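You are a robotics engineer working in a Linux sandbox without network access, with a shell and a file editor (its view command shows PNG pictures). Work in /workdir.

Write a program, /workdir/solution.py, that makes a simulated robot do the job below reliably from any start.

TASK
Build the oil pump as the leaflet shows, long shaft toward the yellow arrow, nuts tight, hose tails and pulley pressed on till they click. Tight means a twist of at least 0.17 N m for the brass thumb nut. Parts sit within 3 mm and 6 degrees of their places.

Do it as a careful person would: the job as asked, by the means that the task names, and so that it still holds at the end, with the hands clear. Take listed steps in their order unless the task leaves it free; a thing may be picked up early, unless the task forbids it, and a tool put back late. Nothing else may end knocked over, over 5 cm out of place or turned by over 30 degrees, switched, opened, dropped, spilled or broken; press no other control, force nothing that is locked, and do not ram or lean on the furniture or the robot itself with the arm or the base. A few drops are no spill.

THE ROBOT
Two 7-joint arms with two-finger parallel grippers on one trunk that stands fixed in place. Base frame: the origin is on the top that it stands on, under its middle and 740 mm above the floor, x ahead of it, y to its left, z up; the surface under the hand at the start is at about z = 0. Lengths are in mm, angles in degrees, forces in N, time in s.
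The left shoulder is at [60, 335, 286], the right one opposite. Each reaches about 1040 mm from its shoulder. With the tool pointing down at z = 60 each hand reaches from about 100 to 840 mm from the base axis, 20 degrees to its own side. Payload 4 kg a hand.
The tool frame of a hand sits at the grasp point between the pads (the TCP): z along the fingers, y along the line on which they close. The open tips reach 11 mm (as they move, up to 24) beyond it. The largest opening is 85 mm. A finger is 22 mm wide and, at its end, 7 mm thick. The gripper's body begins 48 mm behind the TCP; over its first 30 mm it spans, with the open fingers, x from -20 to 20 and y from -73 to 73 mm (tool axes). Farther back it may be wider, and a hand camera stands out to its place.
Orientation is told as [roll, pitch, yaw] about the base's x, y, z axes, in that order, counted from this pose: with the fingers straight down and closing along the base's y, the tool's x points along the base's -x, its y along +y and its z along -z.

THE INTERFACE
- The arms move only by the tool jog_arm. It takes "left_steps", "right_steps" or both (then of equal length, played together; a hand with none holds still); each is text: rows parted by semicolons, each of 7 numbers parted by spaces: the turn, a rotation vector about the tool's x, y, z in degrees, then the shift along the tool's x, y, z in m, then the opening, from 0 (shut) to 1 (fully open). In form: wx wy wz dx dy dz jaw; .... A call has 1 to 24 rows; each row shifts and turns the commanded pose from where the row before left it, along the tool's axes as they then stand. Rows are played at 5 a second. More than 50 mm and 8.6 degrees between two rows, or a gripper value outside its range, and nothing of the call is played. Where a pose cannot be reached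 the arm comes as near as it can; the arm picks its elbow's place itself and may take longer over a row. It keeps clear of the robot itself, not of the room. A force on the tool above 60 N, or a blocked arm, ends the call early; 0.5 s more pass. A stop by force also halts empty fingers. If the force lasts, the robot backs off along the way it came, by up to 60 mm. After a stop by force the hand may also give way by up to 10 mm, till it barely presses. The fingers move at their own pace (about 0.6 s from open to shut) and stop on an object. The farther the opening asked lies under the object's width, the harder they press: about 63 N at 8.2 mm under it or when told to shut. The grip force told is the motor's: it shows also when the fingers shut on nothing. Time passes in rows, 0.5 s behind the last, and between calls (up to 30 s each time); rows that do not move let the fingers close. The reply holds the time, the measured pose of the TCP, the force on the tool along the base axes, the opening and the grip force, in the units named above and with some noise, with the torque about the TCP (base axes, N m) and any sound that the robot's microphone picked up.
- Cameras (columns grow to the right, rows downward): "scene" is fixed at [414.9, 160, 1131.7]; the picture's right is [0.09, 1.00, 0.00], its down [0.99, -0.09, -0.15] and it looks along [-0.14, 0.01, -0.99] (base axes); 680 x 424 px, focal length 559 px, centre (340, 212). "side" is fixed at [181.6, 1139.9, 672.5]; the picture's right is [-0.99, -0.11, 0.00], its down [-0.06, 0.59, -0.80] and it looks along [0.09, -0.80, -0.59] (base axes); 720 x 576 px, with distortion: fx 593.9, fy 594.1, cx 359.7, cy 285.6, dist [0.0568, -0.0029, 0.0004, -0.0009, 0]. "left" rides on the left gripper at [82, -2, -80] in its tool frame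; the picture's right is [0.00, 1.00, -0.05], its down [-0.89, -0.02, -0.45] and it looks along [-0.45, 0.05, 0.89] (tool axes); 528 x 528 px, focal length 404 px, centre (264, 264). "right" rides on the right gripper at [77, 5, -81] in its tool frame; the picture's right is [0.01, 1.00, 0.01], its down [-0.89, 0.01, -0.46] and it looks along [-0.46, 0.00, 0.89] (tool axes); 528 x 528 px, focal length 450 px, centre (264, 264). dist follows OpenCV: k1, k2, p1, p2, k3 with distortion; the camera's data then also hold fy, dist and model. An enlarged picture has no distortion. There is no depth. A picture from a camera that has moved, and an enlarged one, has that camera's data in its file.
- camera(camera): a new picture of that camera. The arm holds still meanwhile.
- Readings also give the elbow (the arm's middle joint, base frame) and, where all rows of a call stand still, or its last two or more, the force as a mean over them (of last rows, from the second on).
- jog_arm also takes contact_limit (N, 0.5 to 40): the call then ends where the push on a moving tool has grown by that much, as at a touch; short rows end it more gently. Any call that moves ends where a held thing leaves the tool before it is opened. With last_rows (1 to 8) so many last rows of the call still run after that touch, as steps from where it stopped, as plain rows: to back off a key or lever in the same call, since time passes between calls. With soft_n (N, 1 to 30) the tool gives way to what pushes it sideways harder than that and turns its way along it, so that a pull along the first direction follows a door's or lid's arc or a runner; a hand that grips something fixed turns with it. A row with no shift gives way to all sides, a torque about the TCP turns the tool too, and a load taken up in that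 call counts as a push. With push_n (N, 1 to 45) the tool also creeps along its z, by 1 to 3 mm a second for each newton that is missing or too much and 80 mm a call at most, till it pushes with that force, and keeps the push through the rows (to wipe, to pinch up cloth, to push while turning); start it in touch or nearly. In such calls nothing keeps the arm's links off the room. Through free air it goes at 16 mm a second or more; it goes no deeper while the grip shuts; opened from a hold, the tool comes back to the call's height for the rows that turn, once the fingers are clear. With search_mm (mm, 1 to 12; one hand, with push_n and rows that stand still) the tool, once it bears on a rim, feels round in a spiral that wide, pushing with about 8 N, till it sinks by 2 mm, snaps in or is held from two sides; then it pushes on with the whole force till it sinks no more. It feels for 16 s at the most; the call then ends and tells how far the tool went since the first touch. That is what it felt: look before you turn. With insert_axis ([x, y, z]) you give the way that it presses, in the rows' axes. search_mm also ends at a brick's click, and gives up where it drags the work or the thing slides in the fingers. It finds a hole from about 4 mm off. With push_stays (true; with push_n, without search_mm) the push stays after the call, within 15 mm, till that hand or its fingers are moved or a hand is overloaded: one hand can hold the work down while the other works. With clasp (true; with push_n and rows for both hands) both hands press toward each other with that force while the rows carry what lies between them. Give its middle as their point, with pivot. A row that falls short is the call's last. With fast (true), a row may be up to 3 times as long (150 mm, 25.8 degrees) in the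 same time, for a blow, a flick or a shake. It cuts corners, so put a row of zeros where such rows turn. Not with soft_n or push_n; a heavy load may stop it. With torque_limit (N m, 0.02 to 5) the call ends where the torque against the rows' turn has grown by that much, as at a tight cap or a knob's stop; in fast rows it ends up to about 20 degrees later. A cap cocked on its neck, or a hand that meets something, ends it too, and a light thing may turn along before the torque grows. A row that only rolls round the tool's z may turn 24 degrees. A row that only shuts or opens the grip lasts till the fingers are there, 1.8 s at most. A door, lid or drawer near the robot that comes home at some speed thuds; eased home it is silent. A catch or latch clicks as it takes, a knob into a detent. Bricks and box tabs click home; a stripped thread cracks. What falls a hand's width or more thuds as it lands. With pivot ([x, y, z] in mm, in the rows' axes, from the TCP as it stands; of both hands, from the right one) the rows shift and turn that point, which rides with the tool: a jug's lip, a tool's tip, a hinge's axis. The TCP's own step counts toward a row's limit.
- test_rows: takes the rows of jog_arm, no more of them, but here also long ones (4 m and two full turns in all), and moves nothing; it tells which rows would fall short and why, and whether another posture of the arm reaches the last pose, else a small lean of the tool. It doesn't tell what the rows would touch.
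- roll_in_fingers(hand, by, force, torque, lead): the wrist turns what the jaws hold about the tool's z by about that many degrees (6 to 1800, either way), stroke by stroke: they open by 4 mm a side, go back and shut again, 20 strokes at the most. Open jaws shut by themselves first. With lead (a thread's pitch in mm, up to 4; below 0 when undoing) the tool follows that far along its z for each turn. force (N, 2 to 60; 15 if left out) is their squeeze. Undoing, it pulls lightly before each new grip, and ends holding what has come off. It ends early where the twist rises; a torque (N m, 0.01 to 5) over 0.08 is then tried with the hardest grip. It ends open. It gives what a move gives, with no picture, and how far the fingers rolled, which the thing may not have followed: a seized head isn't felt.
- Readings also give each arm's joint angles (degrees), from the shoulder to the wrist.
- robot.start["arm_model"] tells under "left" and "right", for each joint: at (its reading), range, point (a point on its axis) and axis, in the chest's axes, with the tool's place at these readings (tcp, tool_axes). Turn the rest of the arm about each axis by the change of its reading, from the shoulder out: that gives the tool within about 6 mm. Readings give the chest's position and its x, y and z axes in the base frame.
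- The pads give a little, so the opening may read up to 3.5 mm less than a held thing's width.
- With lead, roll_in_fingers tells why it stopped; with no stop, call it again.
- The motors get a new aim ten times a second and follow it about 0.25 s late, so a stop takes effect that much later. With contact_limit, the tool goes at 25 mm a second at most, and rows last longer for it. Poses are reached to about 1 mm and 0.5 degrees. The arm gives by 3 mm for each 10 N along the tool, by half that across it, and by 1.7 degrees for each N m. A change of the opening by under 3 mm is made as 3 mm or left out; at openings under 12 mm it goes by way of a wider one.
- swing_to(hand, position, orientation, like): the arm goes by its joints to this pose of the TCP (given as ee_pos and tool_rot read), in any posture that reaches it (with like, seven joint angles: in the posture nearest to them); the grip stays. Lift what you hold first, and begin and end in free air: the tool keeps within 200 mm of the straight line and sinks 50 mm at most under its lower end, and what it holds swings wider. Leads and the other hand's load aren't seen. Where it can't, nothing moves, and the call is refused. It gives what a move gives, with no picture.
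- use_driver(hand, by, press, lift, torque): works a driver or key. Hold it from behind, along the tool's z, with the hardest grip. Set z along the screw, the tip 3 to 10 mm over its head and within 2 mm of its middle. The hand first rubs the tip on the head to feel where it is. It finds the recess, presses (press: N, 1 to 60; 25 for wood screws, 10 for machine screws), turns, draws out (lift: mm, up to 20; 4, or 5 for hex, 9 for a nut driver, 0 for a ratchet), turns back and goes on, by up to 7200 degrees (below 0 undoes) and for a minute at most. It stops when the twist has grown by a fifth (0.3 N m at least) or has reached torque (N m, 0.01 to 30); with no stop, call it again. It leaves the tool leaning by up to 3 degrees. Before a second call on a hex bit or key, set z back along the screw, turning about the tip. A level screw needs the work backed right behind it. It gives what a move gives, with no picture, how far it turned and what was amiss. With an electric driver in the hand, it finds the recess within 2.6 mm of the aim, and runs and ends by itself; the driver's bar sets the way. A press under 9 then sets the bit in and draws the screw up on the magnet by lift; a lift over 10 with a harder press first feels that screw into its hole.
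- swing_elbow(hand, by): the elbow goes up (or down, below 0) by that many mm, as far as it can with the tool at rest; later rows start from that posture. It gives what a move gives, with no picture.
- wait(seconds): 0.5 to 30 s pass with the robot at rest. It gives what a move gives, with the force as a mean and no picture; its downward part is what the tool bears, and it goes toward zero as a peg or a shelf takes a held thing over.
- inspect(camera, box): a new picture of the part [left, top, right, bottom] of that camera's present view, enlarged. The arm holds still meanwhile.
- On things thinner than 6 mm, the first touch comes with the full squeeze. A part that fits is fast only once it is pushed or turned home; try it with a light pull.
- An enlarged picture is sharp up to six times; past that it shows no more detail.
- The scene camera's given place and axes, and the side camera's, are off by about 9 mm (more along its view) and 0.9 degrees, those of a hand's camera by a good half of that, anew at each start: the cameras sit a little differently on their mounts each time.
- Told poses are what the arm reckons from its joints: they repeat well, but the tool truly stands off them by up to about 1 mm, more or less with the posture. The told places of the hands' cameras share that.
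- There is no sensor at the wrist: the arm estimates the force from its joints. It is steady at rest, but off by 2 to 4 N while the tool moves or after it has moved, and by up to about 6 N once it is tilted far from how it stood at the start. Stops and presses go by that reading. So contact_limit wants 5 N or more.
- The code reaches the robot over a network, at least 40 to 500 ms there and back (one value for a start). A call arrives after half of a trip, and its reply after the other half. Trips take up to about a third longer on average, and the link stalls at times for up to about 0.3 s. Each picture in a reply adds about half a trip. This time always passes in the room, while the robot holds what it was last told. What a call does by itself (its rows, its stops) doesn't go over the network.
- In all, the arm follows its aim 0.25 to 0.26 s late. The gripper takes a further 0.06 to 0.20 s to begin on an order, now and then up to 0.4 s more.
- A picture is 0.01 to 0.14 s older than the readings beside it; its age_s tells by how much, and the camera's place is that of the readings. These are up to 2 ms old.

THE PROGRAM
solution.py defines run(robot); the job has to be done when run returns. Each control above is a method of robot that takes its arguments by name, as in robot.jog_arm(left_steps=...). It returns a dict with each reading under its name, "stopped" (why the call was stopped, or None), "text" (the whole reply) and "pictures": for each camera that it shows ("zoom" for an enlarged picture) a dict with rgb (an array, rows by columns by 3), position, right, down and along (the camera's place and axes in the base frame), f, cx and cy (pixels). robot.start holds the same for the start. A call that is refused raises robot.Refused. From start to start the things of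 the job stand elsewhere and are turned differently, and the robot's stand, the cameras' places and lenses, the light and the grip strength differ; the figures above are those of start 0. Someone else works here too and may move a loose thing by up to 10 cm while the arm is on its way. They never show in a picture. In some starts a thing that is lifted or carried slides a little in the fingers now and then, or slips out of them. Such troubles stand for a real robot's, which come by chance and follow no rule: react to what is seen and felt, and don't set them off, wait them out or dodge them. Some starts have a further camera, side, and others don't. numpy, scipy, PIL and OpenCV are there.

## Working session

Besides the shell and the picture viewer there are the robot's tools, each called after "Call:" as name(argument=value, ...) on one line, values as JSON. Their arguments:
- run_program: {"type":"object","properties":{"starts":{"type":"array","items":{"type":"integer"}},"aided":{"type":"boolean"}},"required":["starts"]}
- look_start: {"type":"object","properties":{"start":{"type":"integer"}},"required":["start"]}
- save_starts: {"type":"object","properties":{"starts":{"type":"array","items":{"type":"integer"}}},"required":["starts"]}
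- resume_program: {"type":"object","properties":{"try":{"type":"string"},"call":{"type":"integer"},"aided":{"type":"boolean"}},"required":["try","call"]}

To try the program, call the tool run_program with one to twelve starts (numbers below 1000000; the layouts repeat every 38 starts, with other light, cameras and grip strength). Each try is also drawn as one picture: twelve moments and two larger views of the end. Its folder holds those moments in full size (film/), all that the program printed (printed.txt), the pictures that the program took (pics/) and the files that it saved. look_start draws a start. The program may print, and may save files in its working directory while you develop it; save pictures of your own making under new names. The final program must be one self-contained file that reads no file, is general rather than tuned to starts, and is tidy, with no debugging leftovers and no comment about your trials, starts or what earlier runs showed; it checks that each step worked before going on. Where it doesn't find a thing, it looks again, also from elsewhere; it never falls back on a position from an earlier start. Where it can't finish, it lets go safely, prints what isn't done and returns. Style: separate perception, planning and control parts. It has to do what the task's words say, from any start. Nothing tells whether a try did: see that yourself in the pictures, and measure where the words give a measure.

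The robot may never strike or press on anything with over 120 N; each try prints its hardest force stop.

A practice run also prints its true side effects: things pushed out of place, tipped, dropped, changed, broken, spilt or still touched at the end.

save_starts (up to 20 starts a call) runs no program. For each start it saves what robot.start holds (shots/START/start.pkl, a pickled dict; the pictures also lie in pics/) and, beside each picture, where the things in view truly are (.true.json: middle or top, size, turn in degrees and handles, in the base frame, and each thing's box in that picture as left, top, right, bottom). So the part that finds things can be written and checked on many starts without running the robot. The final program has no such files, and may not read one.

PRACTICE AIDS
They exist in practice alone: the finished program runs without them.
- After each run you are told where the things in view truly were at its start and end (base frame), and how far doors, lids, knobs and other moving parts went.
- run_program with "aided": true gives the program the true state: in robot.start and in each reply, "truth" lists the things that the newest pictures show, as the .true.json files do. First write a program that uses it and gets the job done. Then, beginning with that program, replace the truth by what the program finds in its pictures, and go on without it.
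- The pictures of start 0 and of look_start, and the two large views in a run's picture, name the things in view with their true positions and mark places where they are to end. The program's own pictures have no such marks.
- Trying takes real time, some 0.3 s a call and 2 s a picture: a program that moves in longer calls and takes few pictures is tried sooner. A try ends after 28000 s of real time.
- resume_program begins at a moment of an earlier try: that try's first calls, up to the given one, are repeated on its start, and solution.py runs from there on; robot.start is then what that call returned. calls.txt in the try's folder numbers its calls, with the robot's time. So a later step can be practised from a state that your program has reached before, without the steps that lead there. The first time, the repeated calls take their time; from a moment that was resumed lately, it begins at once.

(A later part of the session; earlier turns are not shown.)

```bash
cd /workdir && cat src/80_job.py
```

```text
# ======================================================================================
# The job
# ======================================================================================

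ATTEMPTS = 14             # for each part
PRESS_FORCE = 43.0
NUT_TORQUES = ((6, 9), (0.42, 0.2))       # turns, and the twist then asked: weak pads may slip before the higher one


class Handling(Workcell):
    """Taking loose parts, and putting them down."""

    def __init__(self, robot):
        super().__init__(robot)
        self.last_seen = {}   # kind: where one went missing

    def miss(self, body, fallen=False):
        """Notes that a part is no longer where it was."""
        self.scene.loose = [other for other in self.scene.loose if np.linalg.norm(other.middle - body.middle) > 6]
        self.last_seen[body.kind] = body.middle
        if fallen:
            self.scene.upset.add(body.kind)

    def choose(self, kind, place):
        """(part, grasp) for the next part of a kind: straight to its place if that goes well, else to the bench."""
        scene = self.scene
        if kind in self.last_seen:
            self.search(self.last_seen.pop(kind), 90, [kind], 4)
        if not any(body.kind == kind and scene.doubted(body) < 2 for body in scene.loose):
            self.search(scene.pump.middle, 500, [kind], 12)
        planners = [GraspPlanner(scene, self.ready_arms, body, place) for body in scene.loose if body.kind == kind]
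        options = []
        for direct, planner in itertools.product((True, False), planners):
            body = planner.moving
            in_the_way = body.skin[:, 2].min() > scene.pump.pose[2, 3] - 15
            extra = 70 * scene.doubted(body) - 200 * in_the_way + 70 * (not direct)
            if all(cost > extra + 50 * (not direct) for cost, _, _ in options):
                grasp = planner.grasp(body, planner.seat_goals if direct else planner.bench_goals)
                options.append((grasp.cost + extra, body, grasp))
        cost, body, grasp = min(options, key=rating, default=(np.inf, None, None))
        if np.isinf(cost):
            for planner in planners:
                self.miss(planner.moving)
                self.drag_free(planner.moving)
            raise Setback(f"no {PARTS[kind].name} was {'within reach' if planners else 'found'}")
        return body, grasp

    def toucher(self, points, loose=None):
        """(tool pose, arm) for laying shut fingers on one of these points; the pose is None if no hand can."""
        options = [(*plan_touch(self.scene, arm, points, 0, loose), arm) for arm in self.ready_arms]
        return min(options, key=lambda option: option[0] - 12 * (option[2] is self.last_used))[1:]

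    def drag_free(self, body):
        """Draws a part that the fingers cannot get round toward the open, under their tips."""
        tops, step = plan_drag(self.scene, body)
        tool, arm = self.toucher(tops, body)
        if tool is not None:
            arm.jaw = 0.0
            self.go(arm, shifted(tool, 40 * Z))
            arm.grip(0)
            arm.approach(shifted(tool, -2 * Z), 3, 6)
            arm.play([bearing_down(arm.kinematics, shifted(arm.pose, share * step), 2)
                      for share in np.linspace(0, 1, 10)], contact_limit=15)
            arm.rise(60)
            self.scene.upset.add(body.kind)

    def take(self, body, grasp):
        """Looks at a part from close by, grips it and lifts it."""
        scene, arm = self.scene, grasp.arm
        arm.jaw, bench = grasp.opening, scene.bench
        arm.shunned.append(grasp.tool)
        self.go(arm, hovering(grasp.tool))
        expected = grasp.body.at(shifted(grasp.body.pose, (scene.bench - bench) * Z))
        others = scene.bodies(body)
        view = arm.close_up(expected.middle, expected.reach + (25 if body.kind in GEARS else 14))
        seen = recognise(expected, view, others)
        if seen.score < (0.25 if scene.doubted(body) or body.kind == "dowel" else 0.42):
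            scene.doubts.append(body.middle)
            self.miss(body)
            raise Setback(f"the {PARTS[body.kind].name} was not where it had been")
        scene.loose[scene.loose.index(body)] = seen
        if seen.kind != body.kind or gap(seen.pose, expected.pose)[1] > 45:
            arm.shunned.pop()
            seen.lead = 0.3
            raise Setback(f"the {PARTS[body.kind].name} had been mistaken")
        tool = carried_over(grasp.tool, grasp.body, seen)
        arm.approach(tool @ pose(-55 * Z), 20, 12)
        arm.approach(tool, 5, 9)
        if gap(arm.pose, tool)[0] < 3:
            arm.grip(0)
        if not 0.52 * grasp.width < arm.opening < grasp.width + 3:
            arm.grip(grasp.opening)
            arm.move(hovering(tool), 20)
            scene.doubts.append(seen.middle)
            self.miss(seen, fallen=True)
            raise Setback(f"the {PARTS[body.kind].name} was not gripped")
        arm.shunned.pop()
        scene.loose.remove(seen)
        view, others = arm.look(seen.middle, seen.reach + 4), others + [arm.fingers()]
        held, bias = measure_held(seen, view, others, arm.pose), pose()
        if is_upright(seen):
            standing = measure_loose(seen, [view], others)
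            held = measure_held(standing, view, others, arm.pose)
            if max(gap(held.pose, standing.pose)) < 3:
                bias = inverse(held.pose) @ standing.pose
        arm.load = Load(held.at(inverse(arm.pose) @ held.pose), bias, arm.opening)
        arm.move(shifted(arm.pose, 25 * Z), 6)

    def check_load(self, arm):
        """Measures how the part now sits in the fingers.  Tells whether that could be seen."""
        body = arm.load.body.at(arm.pose @ arm.load.body.pose)
        view = arm.look(body.middle, body.reach + 8)
        seen = measure_carried(body, view, [self.scene.pump, arm.fingers()], arm.pose)
        if seen.score > 0.3:
            arm.load.body = seen.at(inverse(arm.pose) @ seen.pose)
        return seen.score > 0.3

    def destination(self, arm, place, on_bench=False):
        """Where the part in the hand is best put, on its seat or on the bench; None if it cannot be."""
        held = arm.held()
        planner = GraspPlanner(self.scene, self.ready_arms, held, place)
        goals = planner.bench_goals if on_bench else planner.seat_goals
        return planner.destination(arm, held, arm.pose, arm.opening, goals)[1]

    def put_down(self, arm, place):
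        """Sets the part on the bench where it can best be taken again."""
        goal = self.destination(arm, place, on_bench=True)
        if goal is None:
            raise Setback(f"there was no room to put the {PARTS[arm.load.body.kind].name} down")
        arm.shunned.append(goal.pose @ inverse(arm.load.pose))
        self.go(arm, shifted(goal.pose, 25 * Z) @ inverse(arm.load.pose))
        arm.shunned.pop()
        self.check_load(arm)
        tool = goal.pose @ inverse(arm.load.pose)
        arm.approach(shifted(tool, 12 * Z), 5, 9)
        arm.approach(shifted(tool, -2.5 * Z), 2, 6)
        self.scene.loose.append(goal)
        arm.let_go()

    def fetch(self, kind, place):
        """(arm, goal) once a part of this kind is in a hand in such a way that it can go to its place."""
        for _ in range(4):
            for arm in self.ready_arms:
                if arm.load:
                    self.put_down(arm, place)
            body, grasp = self.choose(kind, place)
            self.take(body, grasp)
            goal = self.destination(grasp.arm, place) if grasp.direct else None
            if goal:
                return grasp.arm, goal
        raise Setback(f"no hand could bring the {PARTS[kind].name} to its place")


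class Assembly(Handling):
    """Fitting the parts to the pump, one after the other."""

    def build(self):
        self.get_ready()
        self.search(self.scene.pump.middle, 500, list(PARTS), 9)
        for kind, part in PARTS.items():
            for place in part.places:
                self.fit(kind, place)

    def fit(self, kind, place):
        """Fetches a part and puts it in, as often as it takes."""
        scene, yaw, trouble = self.scene, None, None
        for _ in range(ATTEMPTS):
            try:
                felt_home = False
                if yaw is None:
                    arm, goal = self.fetch(kind, place)
                    yaw, felt_home = self.insert(arm, place, goal)
                if self.make_sure(arm, kind, place, yaw, felt_home):
                    return
                yaw = None
                raise Setback(f"the {PARTS[kind].name} did not go home")
            except (Setback, self.robot.Refused) as setback:
                trouble = setback
                print(f"Trying again: {setback}.")
                if isinstance(setback, Dropped):
                    self.miss(setback.body, fallen=True)
                    if np.linalg.norm(scene.pump.local(setback.body.pose[:3, 3])[:2] - place) < 8:
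                        arm, yaw = self.last_used, scene.yaw_of(setback.body)
        raise trouble

    def make_sure(self, arm, kind, place, yaw, felt_home):
        """Tells by sight and touch whether the part is home, after driving it there if need be."""
        scene, home = self.scene, PARTS[kind].home
        seen = self.examine(arm, kind, place, yaw)
        if seen and angle_between(seen.axis, Z) > 7:
            scene.loose.append(seen)
            return False
        rise = np.inf if seen is None else scene.pump.local(seen.pose[:3, 3])[2] - home
        if not (felt_home and rise < 2):
            rise = self.drive_home(kind, place, yaw, seen, felt_home)
        if abs(rise) < 2:
            scene.build_in(kind, place, seen or scene.seat(kind, place, yaw=yaw))
        elif rise > 0 and seen:
            scene.loose.append(scene.seat(kind, place, home + rise, yaw))
        else:
            self.miss(scene.seat(kind, place), fallen=True)
        return abs(rise) < 2

    def insert(self, arm, place, goal):
        """Puts the part in the hand into its place and lets go.  Gives its turn, and whether it was felt to go home."""
        scene, kind, part = self.scene, goal.kind, PARTS[goal.kind]
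        for attempt in range(3):
            yaw = scene.yaw_of(goal)
            if kind == "short gear":
                driving = heading(scene.fitted["long gear", SHAFTS[0]][:, 0])
                yaw += wrap(TOOTH_PITCH / 2 - driving - yaw, TOOTH_PITCH)

            def tool_at(height):
                return scene.seat(kind, place, height, yaw).pose @ inverse(arm.load.pose)

            self.go(arm, tool_at(part.mouth + 22), 100)
            if not self.check_load(arm):
                arm.shunned.append(tool_at(part.release))
            elif max(gap(tool_at(part.mouth + 22), arm.pose)) < 4 or self.still_fits(arm, place, yaw):
                arm.move(tool_at(part.mouth + 8), 8)
                around = scene.pump.world((*place, min(part.mouth, COVER_TOP)))
                view = arm.close_up(around, 50 if goal.reach < 60 else 100)
                scene.anchor(measure_pump(scene.pump, view, [arm.held()]).pose)
                arm.approach(tool_at(part.mouth + 3), 5, 10)
                clicks = arm.clicks
                if self.lower_in(arm, part, tool_at, attempt):
                    if part.fit == "thread":
                        return yaw, self.run_down(arm, place)
                    arm.let_go()
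                    return yaw, part.fit == "loose" or part.fit == "snap" and arm.clicks > clicks
                arm.shunned.append(tool_at(part.release))
                arm.move(raised(arm.pose, tool_at(part.mouth + 22)[2, 3]), 8)
            goal = self.destination(arm, place)
            if goal is None:
                break
        raise Setback(f"the {part.name} did not go in")

    def still_fits(self, arm, place, yaw):
        """Whether a part that has slid in the fingers can still be seated with this turn."""
        held = arm.held()
        planner = GraspPlanner(self.scene, self.ready_arms, held, place)
        tool = self.scene.seat(held.kind, place, planner.part.release, yaw).pose @ inverse(arm.load.pose)
        return bool(planner.seat_goals(held, arm.pose)) and np.isfinite(planner.release_cost(arm, tool, arm.opening))

    def lower_in(self, arm, part, tool_at, attempt):
        """Lowers the part into what guides it, feeling for the way.  Tells whether it is in far enough to let go."""
        clicks = arm.clicks

        def height():
            return self.scene.pump.local(arm.held().pose[:3, 3])[2]

        def pressed():
            return arm.clicks > clicks or height() < part.release + (0.3 if part.fit == "tight" else -3)

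        low_enough = {"loose": part.home + 1.5, "thread": part.mouth - 2.5}.get(part.fit, part.mouth - 3)
        arm.approach(tool_at(part.release - 1.5), 3, 8)
        for radius in (2.5, 4, 5.5):
            if height() < low_enough or part.fit != "loose" and radius > 2.5 and height() < part.mouth - 0.7:
                break
            arm.wiggle(arm.held().middle, radius, {TOOTH_PITCH: 20, 180: 2, 360: 2}.get(part.period, 0))
            arm.approach(shifted(arm.pose, Z * (part.release - 1.5 - height())), 3, 8)
        if part.fit in ("tight", "snap"):
            arm.press(PRESS_FORCE if height() < part.mouth + 0.5 + attempt else 15, pressed)
        if part.fit == "tight":
            low_enough = (part.mouth + part.release) / 2
        return height() < low_enough + 0.5 + attempt

    def run_down(self, arm, place):
        """Starts the nut in the fingers on its stud, screws it down and leaves it.  Tells whether it came tight."""
        centre, start = arm.held().middle, arm.pose
        forward = plan_stroke(self.scene, arm, start)[1]
        arm.play([bearing_down(arm.kinematics, spun(start, centre, -angle), 2)
                  for angle in np.arange(0, min(forward, 190) + 1, 8)])
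        arm.relax()
        arm.load = None
        return self.tighten(arm, place)

    def tighten(self, arm, place):
        """Turns the nut between the fingers, stroke by stroke, until the twist rises three times running."""
        pump, width, tight = self.scene.pump, 25 * self.scene.pump.scale, False
        arm.grip(width + 8)
        arm.move(pose(pump.world((*place, COVER_TOP + 12)) + fingertip(width) * Z,
                      turn_onto(arm.aim[:3, 2], -Z) @ arm.aim[:3, :3]), 5)
        back, forward = plan_stroke(self.scene, arm, arm.aim)
        stroke = np.clip(forward - back - 20, 40, 200)
        arm.roll(max(back, (back + forward - stroke) / 2 - 10))
        for turns in np.arange(0, 11, stroke / 360):
            torque, begin = float(np.interp(turns, *NUT_TORQUES)), arm.aim
            arm.grip(0)
            if not arm.roll(stroke, torque_limit=torque):
                tight = not any(arm.roll(12, 2, torque_limit=min(torque, 0.28)) for _ in range(2))
            arm.grip(width + 8)
            if tight:
                break
            arm.roll(20 - (heading((inverse(begin) @ arm.aim)[:, 0]) + 20) % 360)
            if max(gap(arm.aim, begin)) > 0.5:
                arm.move(begin)
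        arm.rise(45)
        return tight

    def examine(self, arm, kind, place, yaw):
        """The part as it is seen at its place, or None.  A second look is taken from another side."""
        scene = self.scene
        for look in range(2):
            seat = scene.seat(kind, place, yaw=yaw)
            if look or arm is not self.last_used or gap(arm.pose, seat.pose)[0] > 200:
                arm.jaw = 40.0
                self.go(arm, max(calibration_poses(scene, arm.kinematics, 70), key=lambda tool: gap(tool, arm.pose)[1]))
            view = arm.close_up(seat.middle, max(seat.reach + 15, 50))
            scene.anchor(measure_pump(scene.pump, view, [seat]).pose)
            others = [scene.pump.at(shifted(scene.pump.pose, -Z))]
            seen = measure_seated(scene.seat(kind, place, yaw=yaw), view, others)
            if (seen.score > 0.33 and (look or len(visible_edges(seen, view, others)) > 55)
                    and (kind != "bush" or is_bronze(view, seen.world(circle(8.2, 13.9))))):
                return seen
        return None

    def drive_home(self, kind, place, yaw, seen, felt_home):
        """Presses or screws a part home.  Gives how far above home it is then felt; below it if it is not there."""
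        scene, part = self.scene, PARTS[kind]
        if kind == "bush" and seen is None:
            return -np.inf
        force = PRESS_FORCE if part.fit in ("tight", "snap") else 22
        rise = max(self.press_on(scene.seat(kind, place, yaw=yaw), crown, force) for crown in part.crowns)
        if part.fit == "thread" and rise > -2 and (rise > 2 or not felt_home):
            self.tighten_anew(scene.seat(kind, place, part.home + rise), place)
            rise = self.press_on(scene.seat(kind, place), part.crowns[0], force)
        return rise

    def press_on(self, seat, crown, force):
        """Presses on a point of a part's top with shut fingers.  Gives how far above home that point then is."""
        scene, part, pump = self.scene, PARTS[seat.kind], self.scene.pump
        tool, arm = self.toucher([seat.world(crown)])
        if tool is None:
            raise Setback(f"no hand could press on the {part.name}")
        arm.jaw = 0.0
        self.go(arm, shifted(tool, (part.mouth - part.home + 20) * Z), 100)
        tool = scene.pump.pose @ inverse(pump.pose) @ tool
        arm.grip(0)
        clicks = arm.clicks

        def rise():
            return (arm.pose[2, 3] - tool[2, 3]) / pump.scale

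        arm.approach(shifted(tool, -3 * Z), 3, 8)
        if rise() > -2.5:
            arm.press(force, lambda: arm.clicks > clicks or rise() < (-3 if part.fit == "snap" else 0.3))
        felt = rise()
        arm.rise(50)
        return felt

    def tighten_anew(self, nut, place):
        """Backs a nut off a little, so that its thread can catch, and screws it down again."""
        scene = self.scene
        planner = GraspPlanner(scene, self.ready_arms, nut, place)
        grasp, pump = planner.grasp(nut, planner.seat_goals), scene.pump
        if np.isinf(grasp.cost):
            raise Setback("no hand could reach the nut")
        arm = grasp.arm
        goal = planner.destination(arm, nut, grasp.tool, grasp.width, planner.seat_goals)[1]
        tool = pose(nut.pose[:3, 3], goal.pose[:3, :3]) @ inverse(nut.pose) @ grasp.tool
        arm.jaw = grasp.width + 8
        self.go(arm, shifted(tool, 50 * Z), 100)
        if not arm.approach(scene.pump.pose @ inverse(pump.pose) @ tool, 5, 9):
            arm.rise(50)
            raise Setback("the fingers did not get round the nut")
        back, forward = plan_stroke(scene, arm, arm.aim)
        arm.roll(forward)
        arm.grip(0)
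        arm.roll(back - forward)
        if not self.tighten(arm, place):
            raise Setback("the nut did not come tight")

    def unfinished(self):
        fitted = self.scene.fitted if self.scene else {}
        return [part.name for kind, part in PARTS.items() for place in part.places if (kind, place) not in fitted]

    def clear_hands(self):
        """Puts down what is still held, and takes the hands away from the work."""
        for arm in self.ready_arms:
            for _ in range(3):
                if arm.load:
                    with contextlib.suppress(Setback):
                        self.put_down(arm, PARTS[arm.load.body.kind].places[0])
            if arm.load:
                with contextlib.suppress(Setback):
                    arm.approach(resting(arm.held(), self.scene.bench).pose @ inverse(arm.load.pose), 5, 7)
                    arm.let_go()
        if self.last_used:
            idle = self.other(self.last_used)
            busy = swept_spheres(idle.kinematics, [idle.joints])
            self.last_used.travel(plan_parking(self.scene, self.last_used, busy))


def run(robot):
    job = Assembly(robot)
    try:
        job.build()
        print("The oil pump is built.")
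    except (Setback, robot.Refused) as trouble:
        print(f"Stopped: {trouble}. Not fitted: {', '.join(job.unfinished())}.")
    job.clear_hands()
```

```bash
cd /workdir && cat src/15_parts.py src/22_bench.py
```

```text
# The pump's frame: origin in the middle of the base's top face, x toward the yellow arrow.
# A loose part's frame: origin in the middle of its underside, z up as it sits in the pump.
SHAFTS = ((18, 0), (-18, 0))
DOWELS = ((52, 0), (-52, 0))
STUDS = ((50, 34), (-50, -34), (50, -34), (-50, 34))
PORTS = ((0, 32), (0, -32))
BASE_HEIGHT, PLATE_HEIGHT, STUD_TOP = 33.0, 6.0, 41.0
CASE_TOP, COVER_TOP, PORT_TOP = 20.0, 30.0, 33.0
GEARS, TOOTH_PITCH = ("long gear", "short gear"), 36.0
BLOCK_HEIGHT, BLOCK_SOCKET = 18.0, 13.0


def arrow_shape():
    shape, plate = Shape(4.0), PLATE_HEIGHT - BASE_HEIGHT
    corners = np.array([(67.6, 0, plate), (98.7, -18.5, plate), (98.7, 18.5, plate)])
    shape.prism(corners, plate + 1)
    shape.loop(corners + 1.8 * Z)
    return shape


def bolts_shape():
    """The base's studs, and the bolts that hold its plate down."""
    shape, plate = Shape(4.0), PLATE_HEIGHT - BASE_HEIGHT
    for at in STUDS:
        shape.revolve([(3, 0), (3, STUD_TOP - 1)], at, rings=False)
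        shape.ring(2, STUD_TOP, at)
        bolt = np.sign(at) * (90, 43)
        shape.ring(8.55, plate + 2.8, bolt)
        shape.prism(circle(8.5, plate, bolt, 12), plate + 2.8)
        shape.prism(circle(6, plate, bolt, 12), plate + 7)
    return shape


def base_shape():
    shape, plate = Shape(4.0), PLATE_HEIGHT - BASE_HEIGHT
    shape.prism(rectangle(105, 58, -BASE_HEIGHT), plate)
    shape.loop(rectangle(105, 58, plate))
    shape.prism(rectangle(61, 45, plate, 8), 0)
    shape.loop(rectangle(61.1, 45.1, 0, 8))
    for radius, places in ((10.15, SHAFTS), (5.05, DOWELS)):
        for at in places:
            shape.ring(radius, 0, at)
    shape.include(arrow_shape(), pose())
    shape.include(bolts_shape(), pose())
    return shape


def block_shape():
    shape = Shape(5.0)
    shape.prism(rectangle(115, 52, 0), BLOCK_HEIGHT)
    shape.loop(rectangle(115, 52, BLOCK_HEIGHT))
    shape.loop(rectangle(115, 52, 0))
    return shape


def turned_shape(profile, bore=None):
    shape = Shape()
    shape.revolve(profile)
    for _, z in (profile[0], profile[-1]) if bore else ():
        shape.ring(bore, z)
    return shape


def gear_shape(upper_shaft):
    shape, bottom, top = Shape(), 13.0, 32.85
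    shape.revolve([(4.8, 0), (6, 1.2), (6, bottom)])
    shape.revolve([(13.6, bottom), (13.6, top)], rings=False)
    shape.revolve([(6, top)] + upper_shaft)
    face = np.array([(13.5, -1.58, 0), (17, -1.97, 0), (19.2, -1.32, 0), (21.14, 0, 0)])
    flank = np.array([(13.2, -2.33, 0), (17, -2.72, 0), (19.4, -2.07, 0), (21.6, -0.7, 0)])
    face, flank = np.vstack([face, face[-2::-1] * (1, -1, 1)]), np.vstack([flank, flank[::-1] * (1, -1, 1)])
    for z in (bottom, top):
        shape.ring(13.6, z, keep=lambda p: abs(wrap(heading(p.T), TOOTH_PITCH)) > 10)
    for angle in np.arange(0, 360, TOOTH_PITCH):
        spin = turn(Z, angle).T
        shape.prism(flank @ spin + Z * (bottom + 1), top - 1)
        for z in (bottom, top):
            shape.line(*(face @ spin + Z * z))
        for corner in flank[3:5] @ spin:
            shape.line(corner + Z * (bottom + 1), corner + Z * (top - 1))
    return shape


def flange_shape(height):
    """The outline and the holes that the case and the cover share."""
    shape = Shape(4.0)
    shape.prism(rectangle(61, 45, 0, 8), height)
    for z in (0, height):
        shape.loop(rectangle(61, 45, z, 8))
        for radius, places in ((3.65, STUDS), (5.2, DOWELS)):
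            for at in places:
                shape.ring(radius, z, at)
    return shape


def case_shape():
    shape = flange_shape(CASE_TOP)
    slot = np.array([(7.1, 21, 0), (7.1, 35.3, 0), (2.9, 39.2, 0), (-2.9, 39.2, 0), (-7.1, 35.3, 0), (-7.1, 21, 0)])
    for z, side in itertools.product((0, CASE_TOP), (1, -1)):
        shape.ring(22.75, z, (18 * side, 0), keep=lambda p: p[:, 0] * side > 7.5)
        shape.line(*(slot * side + Z * z))
    return shape


def cover_shape():
    shape = flange_shape(10)
    for at in SHAFTS:
        shape.revolve([(12.9, 10), (12.9, 25), (12.1, 25.8)], at)
        shape.ring(6.4, 0, at)
    shape.ring(6.4, 25.8, SHAFTS[0])
    for at in PORTS:
        shape.revolve([(10.4, 10), (10.4, 12.6)], at)
        shape.ring(6.4, 13, at)
    return shape


def tail_shape():
    shape = Shape()
    shape.revolve([(4.2, 0), (5.5, 1.45), (5.5, 4.05), (5.5, 5.95), (5.5, 11)])
    hexagon = circle(17 / np.sqrt(3), 11, count=6) @ turn(Z, 30).T
    shape.prism(hexagon, 20)
    shape.loop(hexagon)
    shape.loop(hexagon + Z * 9)
    for corner in hexagon:
        shape.line(corner, corner + Z * 9)
    shape.revolve([(5.12, 20)] + [(r, z) for z in (24.9, 30.9, 36.9) for r in (5.12, 6.47)] + [(5.12, 42.4)])
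    shape.ring(3.95, 42.4)
    return shape


SHAPES = {
    "base": base_shape(),
    "arrow": arrow_shape(),
    "bolts": bolts_shape(),
    "block": block_shape(),
    "bush": turned_shape([(9.2, 0), (10, 0.8), (10, 13.1), (9.2, 13.9)], bore=7.0),
    "dowel": turned_shape([(3.7, 0), (5, 1.3), (5, 40.7), (3.7, 42)]),
    "case": case_shape(),
    "long gear": gear_shape([(6, 73.45), (5.55, 73.9), (4, 73.9), (4, 84.9), (2.9, 86)]),
    "short gear": gear_shape([(6, 44.7), (4.8, 45.9)]),
    "cover": cover_shape(),
    "nut": turned_shape([(7.25, 0), (7.8, 0.55), (7.8, 9.7), (12.5, 9.7), (12.5, 20.05), (11.65, 20.9)], bore=4.1),
    "hose tail": tail_shape(),
    "pulley": turned_shape([(24, 0), (24, 3), (17.5, 7), (17.5, 9), (24, 13), (24, 16)], bore=4.2),
}


@dataclass(frozen=True)
class Pinch:
    """A place to grip, in the part's frame.  The fingers stay on this side of the height `floor`."""
    point: tuple
    width: float
    floor: float
    across: tuple = None      # the closing direction; None on a round part
    most_tilt: float = 60.0
    shoulder: float = 0.0     # radius of what sticks out under the floor
    surcharge: float = 0.0


@dataclass(frozen=True)
class Part:
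    name: str
    period: float             # turn about its axis after which it is the same; 0 if round
    reversible: bool          # the same upside down
    pinches: tuple
    places: tuple             # where it goes in the pump
    home: float               # height of its underside when it is seated
    mouth: float              # and when it first meets what guides it
    crowns: tuple             # points on its top to press on, in its own frame
    fit: str                  # "loose", "tight", "snap" or "thread"

    @property
    def release(self):
        """The height down to which the fingers can take it."""
        return max(self.home, 1 - self.pinches[0].floor)


def end_to_end(length):
    """The pinch for a part that lies where the fingers cannot get beside it."""
    return Pinch((0, 0, length / 2), length, -np.inf, (0, 0, 1), 45, surcharge=50)


GEAR_TEETH = Pinch((0, 0, 23), 43, -np.inf, surcharge=50)
CASE_WALLS = tuple([Pinch((x, y, 12), 25.1, 4, (0, 1, 0), 15) for x in (18, -18) for y in (32.45, -32.45)]
                   + [Pinch((x, 0, 12), 23.1, 4, (1, 0, 0), 15) for x in (49.45, -49.45)])

# In the leaflet's order.
PARTS = {
    "bush": Part("bronze bush", 0, True,
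                 (Pinch((0, 0, 11.5), 20, 7), Pinch((0, 0, 9), 20, 1.5, surcharge=90), end_to_end(13.9)),
                 SHAFTS, -13.9, 0, ((0, 0, 13.9),), "tight"),
    "dowel": Part("dowel pin", 0, True, (Pinch((0, 0, 34), 10, 16), end_to_end(42)),
                  DOWELS, -14, 0, ((0, 0, 42),), "tight"),
    "case": Part("gear case", 180, True, CASE_WALLS,
                 ((0, 0),), 0, STUD_TOP, ((20, 32, 20), (-20, -32, 20)), "loose"),
    "long gear": Part("long shaft gear", TOOTH_PITCH, False,
                      (Pinch((0, 0, 48), 12, 37, shoulder=22), Pinch((0, 0, 64), 12, 37, shoulder=22, surcharge=10),
                       GEAR_TEETH),
                      SHAFTS[:1], -13, CASE_TOP - 13, ((0, 0, 86),), "loose"),
    "short gear": Part("short shaft gear", TOOTH_PITCH, True,
                       (Pinch((0, 0, 41), 12, 34.5, shoulder=22), GEAR_TEETH, end_to_end(45.9)),
                       SHAFTS[1:], -13, CASE_TOP - 13, ((0, 0, 45.9),), "loose"),
    "cover": Part("pump cover", 360, False,
                  (Pinch((0, 0, 19), 61.8, 12, (1, 0, 0), 45, 45),
                   Pinch((-18, 0, 20), 25.8, 14, (0, 1, 0), 30, 60, 40)),
                  ((0, 0),), CASE_TOP, 73, ((-18, 0, 25.8),), "loose"),
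    "nut": Part("brass thumb nut", 0, False,
                (Pinch((0, 0, 16), 25, 9), Pinch((0, 0, 3), 15.6, 8.5, shoulder=12.5, surcharge=15), end_to_end(20.9)),
                STUDS, COVER_TOP, STUD_TOP, ((0, 0, 20.9),), "thread"),
    "hose tail": Part("hose tail", 60, False,
                      (Pinch((0, 0, 34), 12.9, 21, shoulder=10),
                       Pinch((0, 0, 15.5), 18.5, -np.inf, most_tilt=40, surcharge=30),
                       Pinch((0, 0, 3.5), 18.5, -np.inf, most_tilt=10, surcharge=60), end_to_end(42.4)),
                      PORTS, PORT_TOP - 11, PORT_TOP, ((0, 0, 42.4),), "snap"),
    "pulley": Part("belt pulley", 0, True, (Pinch((0, 0, 8), 48, 1), end_to_end(16)),
                   SHAFTS[:1], 61, 73, ((0, 0, 16),), "snap"),
}

# The tilts at which things come to rest.
USUAL_TILTS = dict.fromkeys(["block", *PARTS], (0,)) | {"hose tail": (96,)}
ODD_TILTS = {"bush": (90,), "dowel": (90,), "long gear": (40, 90, 108), "short gear": (40, 90), "cover": (180,),
             "nut": (63, 90, 180), "hose tail": (0, 72), "pulley": (90,)}

WIDEST = 85.0
PAD_HALF, PAD_CORNER = 11.0, 4.0


def fingertip(opening):
    """How far the fingertips reach beyond the TCP: they swing on parallel links."""
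    return np.sqrt(57.15 ** 2 - (opening / 2 - 4.9) ** 2) - 32


@functools.cache
def gripper_shape(opening, whole):
    """The fingers and their links in the tool frame; the whole hand has its body and cameras too."""
    shape, tip, inner = Shape(6.0), fingertip(opening), opening / 2
    boxes = []
    if whole:
        shape.solid(rectangle(20, max(66, inner + 34), tip - 86), rectangle(20, inner + 34, tip - 50))
        shape.loop(rectangle(20, inner + 34, tip - 50))
        boxes = [(0, 0, 20, max(66, inner + 34), -95, tip - 86), (0, 0, 42, 42, -200, -80), (-44, 0, 12, 17, -126, -82),
                 (82, 0, 22, 21, -120, -74), (40, 0, 40, 45, -180, -130)]
    for side in (1, -1):
        for half, thick, low, high in ((PAD_HALF, 7, 0, 6.5), (PAD_HALF, 13.5, 6.5, 40), (14, 32, 40, 60)):
            boxes.append((0, side * (inner + thick / 2), half, thick / 2, tip - high, tip - low))
    for x, y, half_x, half_y, back, front in boxes:
        shape.prism(rectangle(half_x, half_y, back) + (x, y, 0), front)
        shape.loop(rectangle(half_x, half_y, front) + (x, y, 0))
    return shape


def gripper(tool, opening, whole=True):
    return Body("gripper", tool, shape=gripper_shape(round(opening), whole))


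def pads_shape(opening):
    """The edges of the finger pads that a hand's own camera sees."""
    shape, tip = Shape(0.7), fingertip(opening)
    for side in (1, -1):
        face, rubber, back = side * (opening / 2 + np.array([0, 1.55, 6.6]))
        shape.prism(rectangle(PAD_HALF, 3.3, tip - 38) + Y * (face + back) / 2, tip - PAD_CORNER)
        for x, y in ((PAD_HALF, face), (PAD_HALF, rubber), (PAD_HALF, back), (-PAD_HALF, face)):
            shape.line((x, y, tip - 34), (x, y, tip - 5))
        shape.line((10.28, face, tip - 1.71), (10.28, back, tip - 1.71))
        shape.line((PAD_HALF, back, tip - 38), (PAD_HALF, face, tip - 38), (-PAD_HALF, face, tip - 38))
    return shape


def mast():
    """The foot and the pole of the robot's camera mast."""
    foot, pole = Shape(), Shape(10.0)
    foot.revolve([(54, -12), (54, 6), (49, 6), (49, 55), (35, 62), (35, 84)])
    foot.prism(rectangle(96, 26, 84) - 28 * X, 110)
    foot.loop(rectangle(96, 26, 110) - 28 * X)
    pole.solid(circle(20, 110, (-12, 0), 8), circle(20, 850, (-160, 0), 8))
    pole.line((8, 0, 110), (-140, 0, 850))
    return [Body("robot", pose(), shape=shape) for shape in (foot, pole)]


def column(shoulder):
    """The part of an arm that stands still."""
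    shape = Shape()
    shape.prism(rectangle(52, 52, -12), 3)
    shape.revolve([(48, 3), (48, 60), (48, 120), (50, 180), (62, 240), (62, 335)])
    return Body("robot", pose(shoulder * (1, 1, 0)), shape=shape)


def disc(radius):
    return cv2.getStructuringElement(cv2.MORPH_ELLIPSE, (2 * max(1, round(radius)) + 1,) * 2)


def morph(mask, operation, radius):
    return cv2.morphologyEx(mask.astype(np.uint8), operation, disc(radius)).astype(bool)


def tint(logs):
    """Red and blue against green, from the logarithms of a colour."""
    return logs[..., ::2] - logs[..., 1:2]


def bare_bench(view, likely):
    """Masks of the smooth, evenly coloured bench top: what looks like it, and what surely is.

    `likely` are points that mostly lie on it.
    """
    logs = np.log(cv2.GaussianBlur(view.rgb.astype(np.float32), (0, 0), 1.3) + 10)
    slope = np.sqrt(sum(cv2.Sobel(logs, cv2.CV_32F, *order, scale=1 / 8) ** 2 for order in ((1, 0), (0, 1))).sum(-1))
    pixels = view.project(likely)
    u, v = np.rint(pixels[view.shows(pixels)]).astype(int).T
    if len(u) < 120:
        return np.zeros_like(view.usable), np.zeros_like(view.usable)
    hue = tint(logs) - np.median(tint(logs[v, u]), axis=0)
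    even = (slope < np.clip(3.5 * np.percentile(slope[v, u], 40), 0.025, 0.045)) & (np.linalg.norm(hue, axis=-1) < 0.24)
    labels, count = ndimage.label(morph(even & view.usable, cv2.MORPH_OPEN, 2))
    sure = np.bincount(labels[v, u], minlength=count + 1) > max(120, 0.25 * len(u))
    sure[0] = False
    area = np.bincount(labels.ravel()) / view.pixels_per_mm(likely[view.shows(pixels)].mean(0)) ** 2
    means = np.array([ndimage.mean(layer, labels, np.arange(count + 1))
                      for layer in (hue[..., 0], hue[..., 1], logs[..., 1])])
    red, blue, light = means - means[:, [np.argmax(area * sure)]]
    alike = (abs(red + blue) < 0.045) & (red - blue < 0.12) & (blue - red < 0.06) & (area > 2500) & sure.any()
    alike &= np.where(area > 4e4, abs(light) < 0.7, (light > -0.35) & (light < 0.1))      # paper is lighter and bluer
    greyer = cv2.GaussianBlur(hue[..., 1] - hue[..., 0], (0, 0), 3) > 0.08
    return (sure | alike)[labels] & (labels > 0), sure[labels] & ~greyer


class Relief:
    """How high whatever stands on the bench can be at most: every line of sight to bare bench is free."""
    CELL = 10.0
    TOP = 500.0           # this high means a wall, or unknown
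    TALLEST = 300.0       # of things that stand on the bench

    def __init__(self, centre):
        self.grid = Grid(self.CELL)
        self.height = np.full(self.grid.shape, self.TOP)
        self.from_pump = np.linalg.norm(self.grid.xy - centre[:2], axis=-1)
        self.bench = self.from_pump < 120
        self._room = None

    @property
    def bare(self):
        return self.bench & (self.height == 0)

    def likely_bench(self, z):
        return self.grid.points(z)[self.bare if self.bare.sum() > 500 else abs(self.from_pump - 180) < 60]

    def widen(self, view, top, z):
        """Takes a mask of the bench top into the bench's outline."""
        pixels = view.project(self.grid.points(z))
        seen = view.shows(pixels) & (sample(top.astype(np.float32), pixels) > 0.5)
        hull = cv2.convexHull(np.argwhere(self.bench | morph(seen, cv2.MORPH_ERODE, 2))[:, ::-1].astype(np.int32))
        self.bench = cv2.fillConvexPoly(np.zeros(self.grid.shape, np.uint8), hull, 1).astype(bool)

    def carve(self, view, free, z, doubt):
        """Lowers the relief to the lines of sight through the free pixels, less a rim of `doubt` mm."""
        density = view.f / np.linalg.norm(view.at_height(view.centre, z) - view.eye)
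        free = morph(morph(free, cv2.MORPH_CLOSE, 15 * density), cv2.MORPH_ERODE, doubt * density)
        for height in np.arange(0, min(self.TOP, view.eye[2] - z - 20), self.CELL):
            cells = np.nonzero(self.height > height)
            pixels = view.project(np.column_stack([self.grid.xy[cells], np.full(len(cells[0]), z + height)]))
            seen = view.shows(pixels)
            u, v = np.rint(pixels[seen]).astype(int).T
            seen[seen] = free[v, u]
            self.height[cells[0][seen], cells[1][seen]] = height
        inland = self.bench | ndimage.binary_closing(self.height == 0, disc(18))
        self.height[inland] = np.minimum(self.height[inland], self.TALLEST)
        self._room = None

    def lower(self, centres, radii, heights):
        for centre, radius, height in zip(centres, radii, heights):
            under = np.linalg.norm(self.grid.xy - centre[:2], axis=-1) < radius
            self.height[under] = np.minimum(self.height[under], max(height, 0))
        self._room = None

    def room(self, points):
        """The distance from each point to the relief; negative inside it."""
        if self._room is None:
            solid = self.height[..., None] > np.arange(0, self.TOP, self.CELL) + self.CELL / 2
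            outside, inside = (ndimage.distance_transform_edt(mask) for mask in (~solid, solid))
            self._room = (outside - np.minimum(inside, 6)) * self.CELL
        layers = np.clip(np.rint(points[..., 2] / self.CELL), 0, self._room.shape[2] - 1).astype(int)
        return self._room[(*self.grid.index(points), layers)]
```

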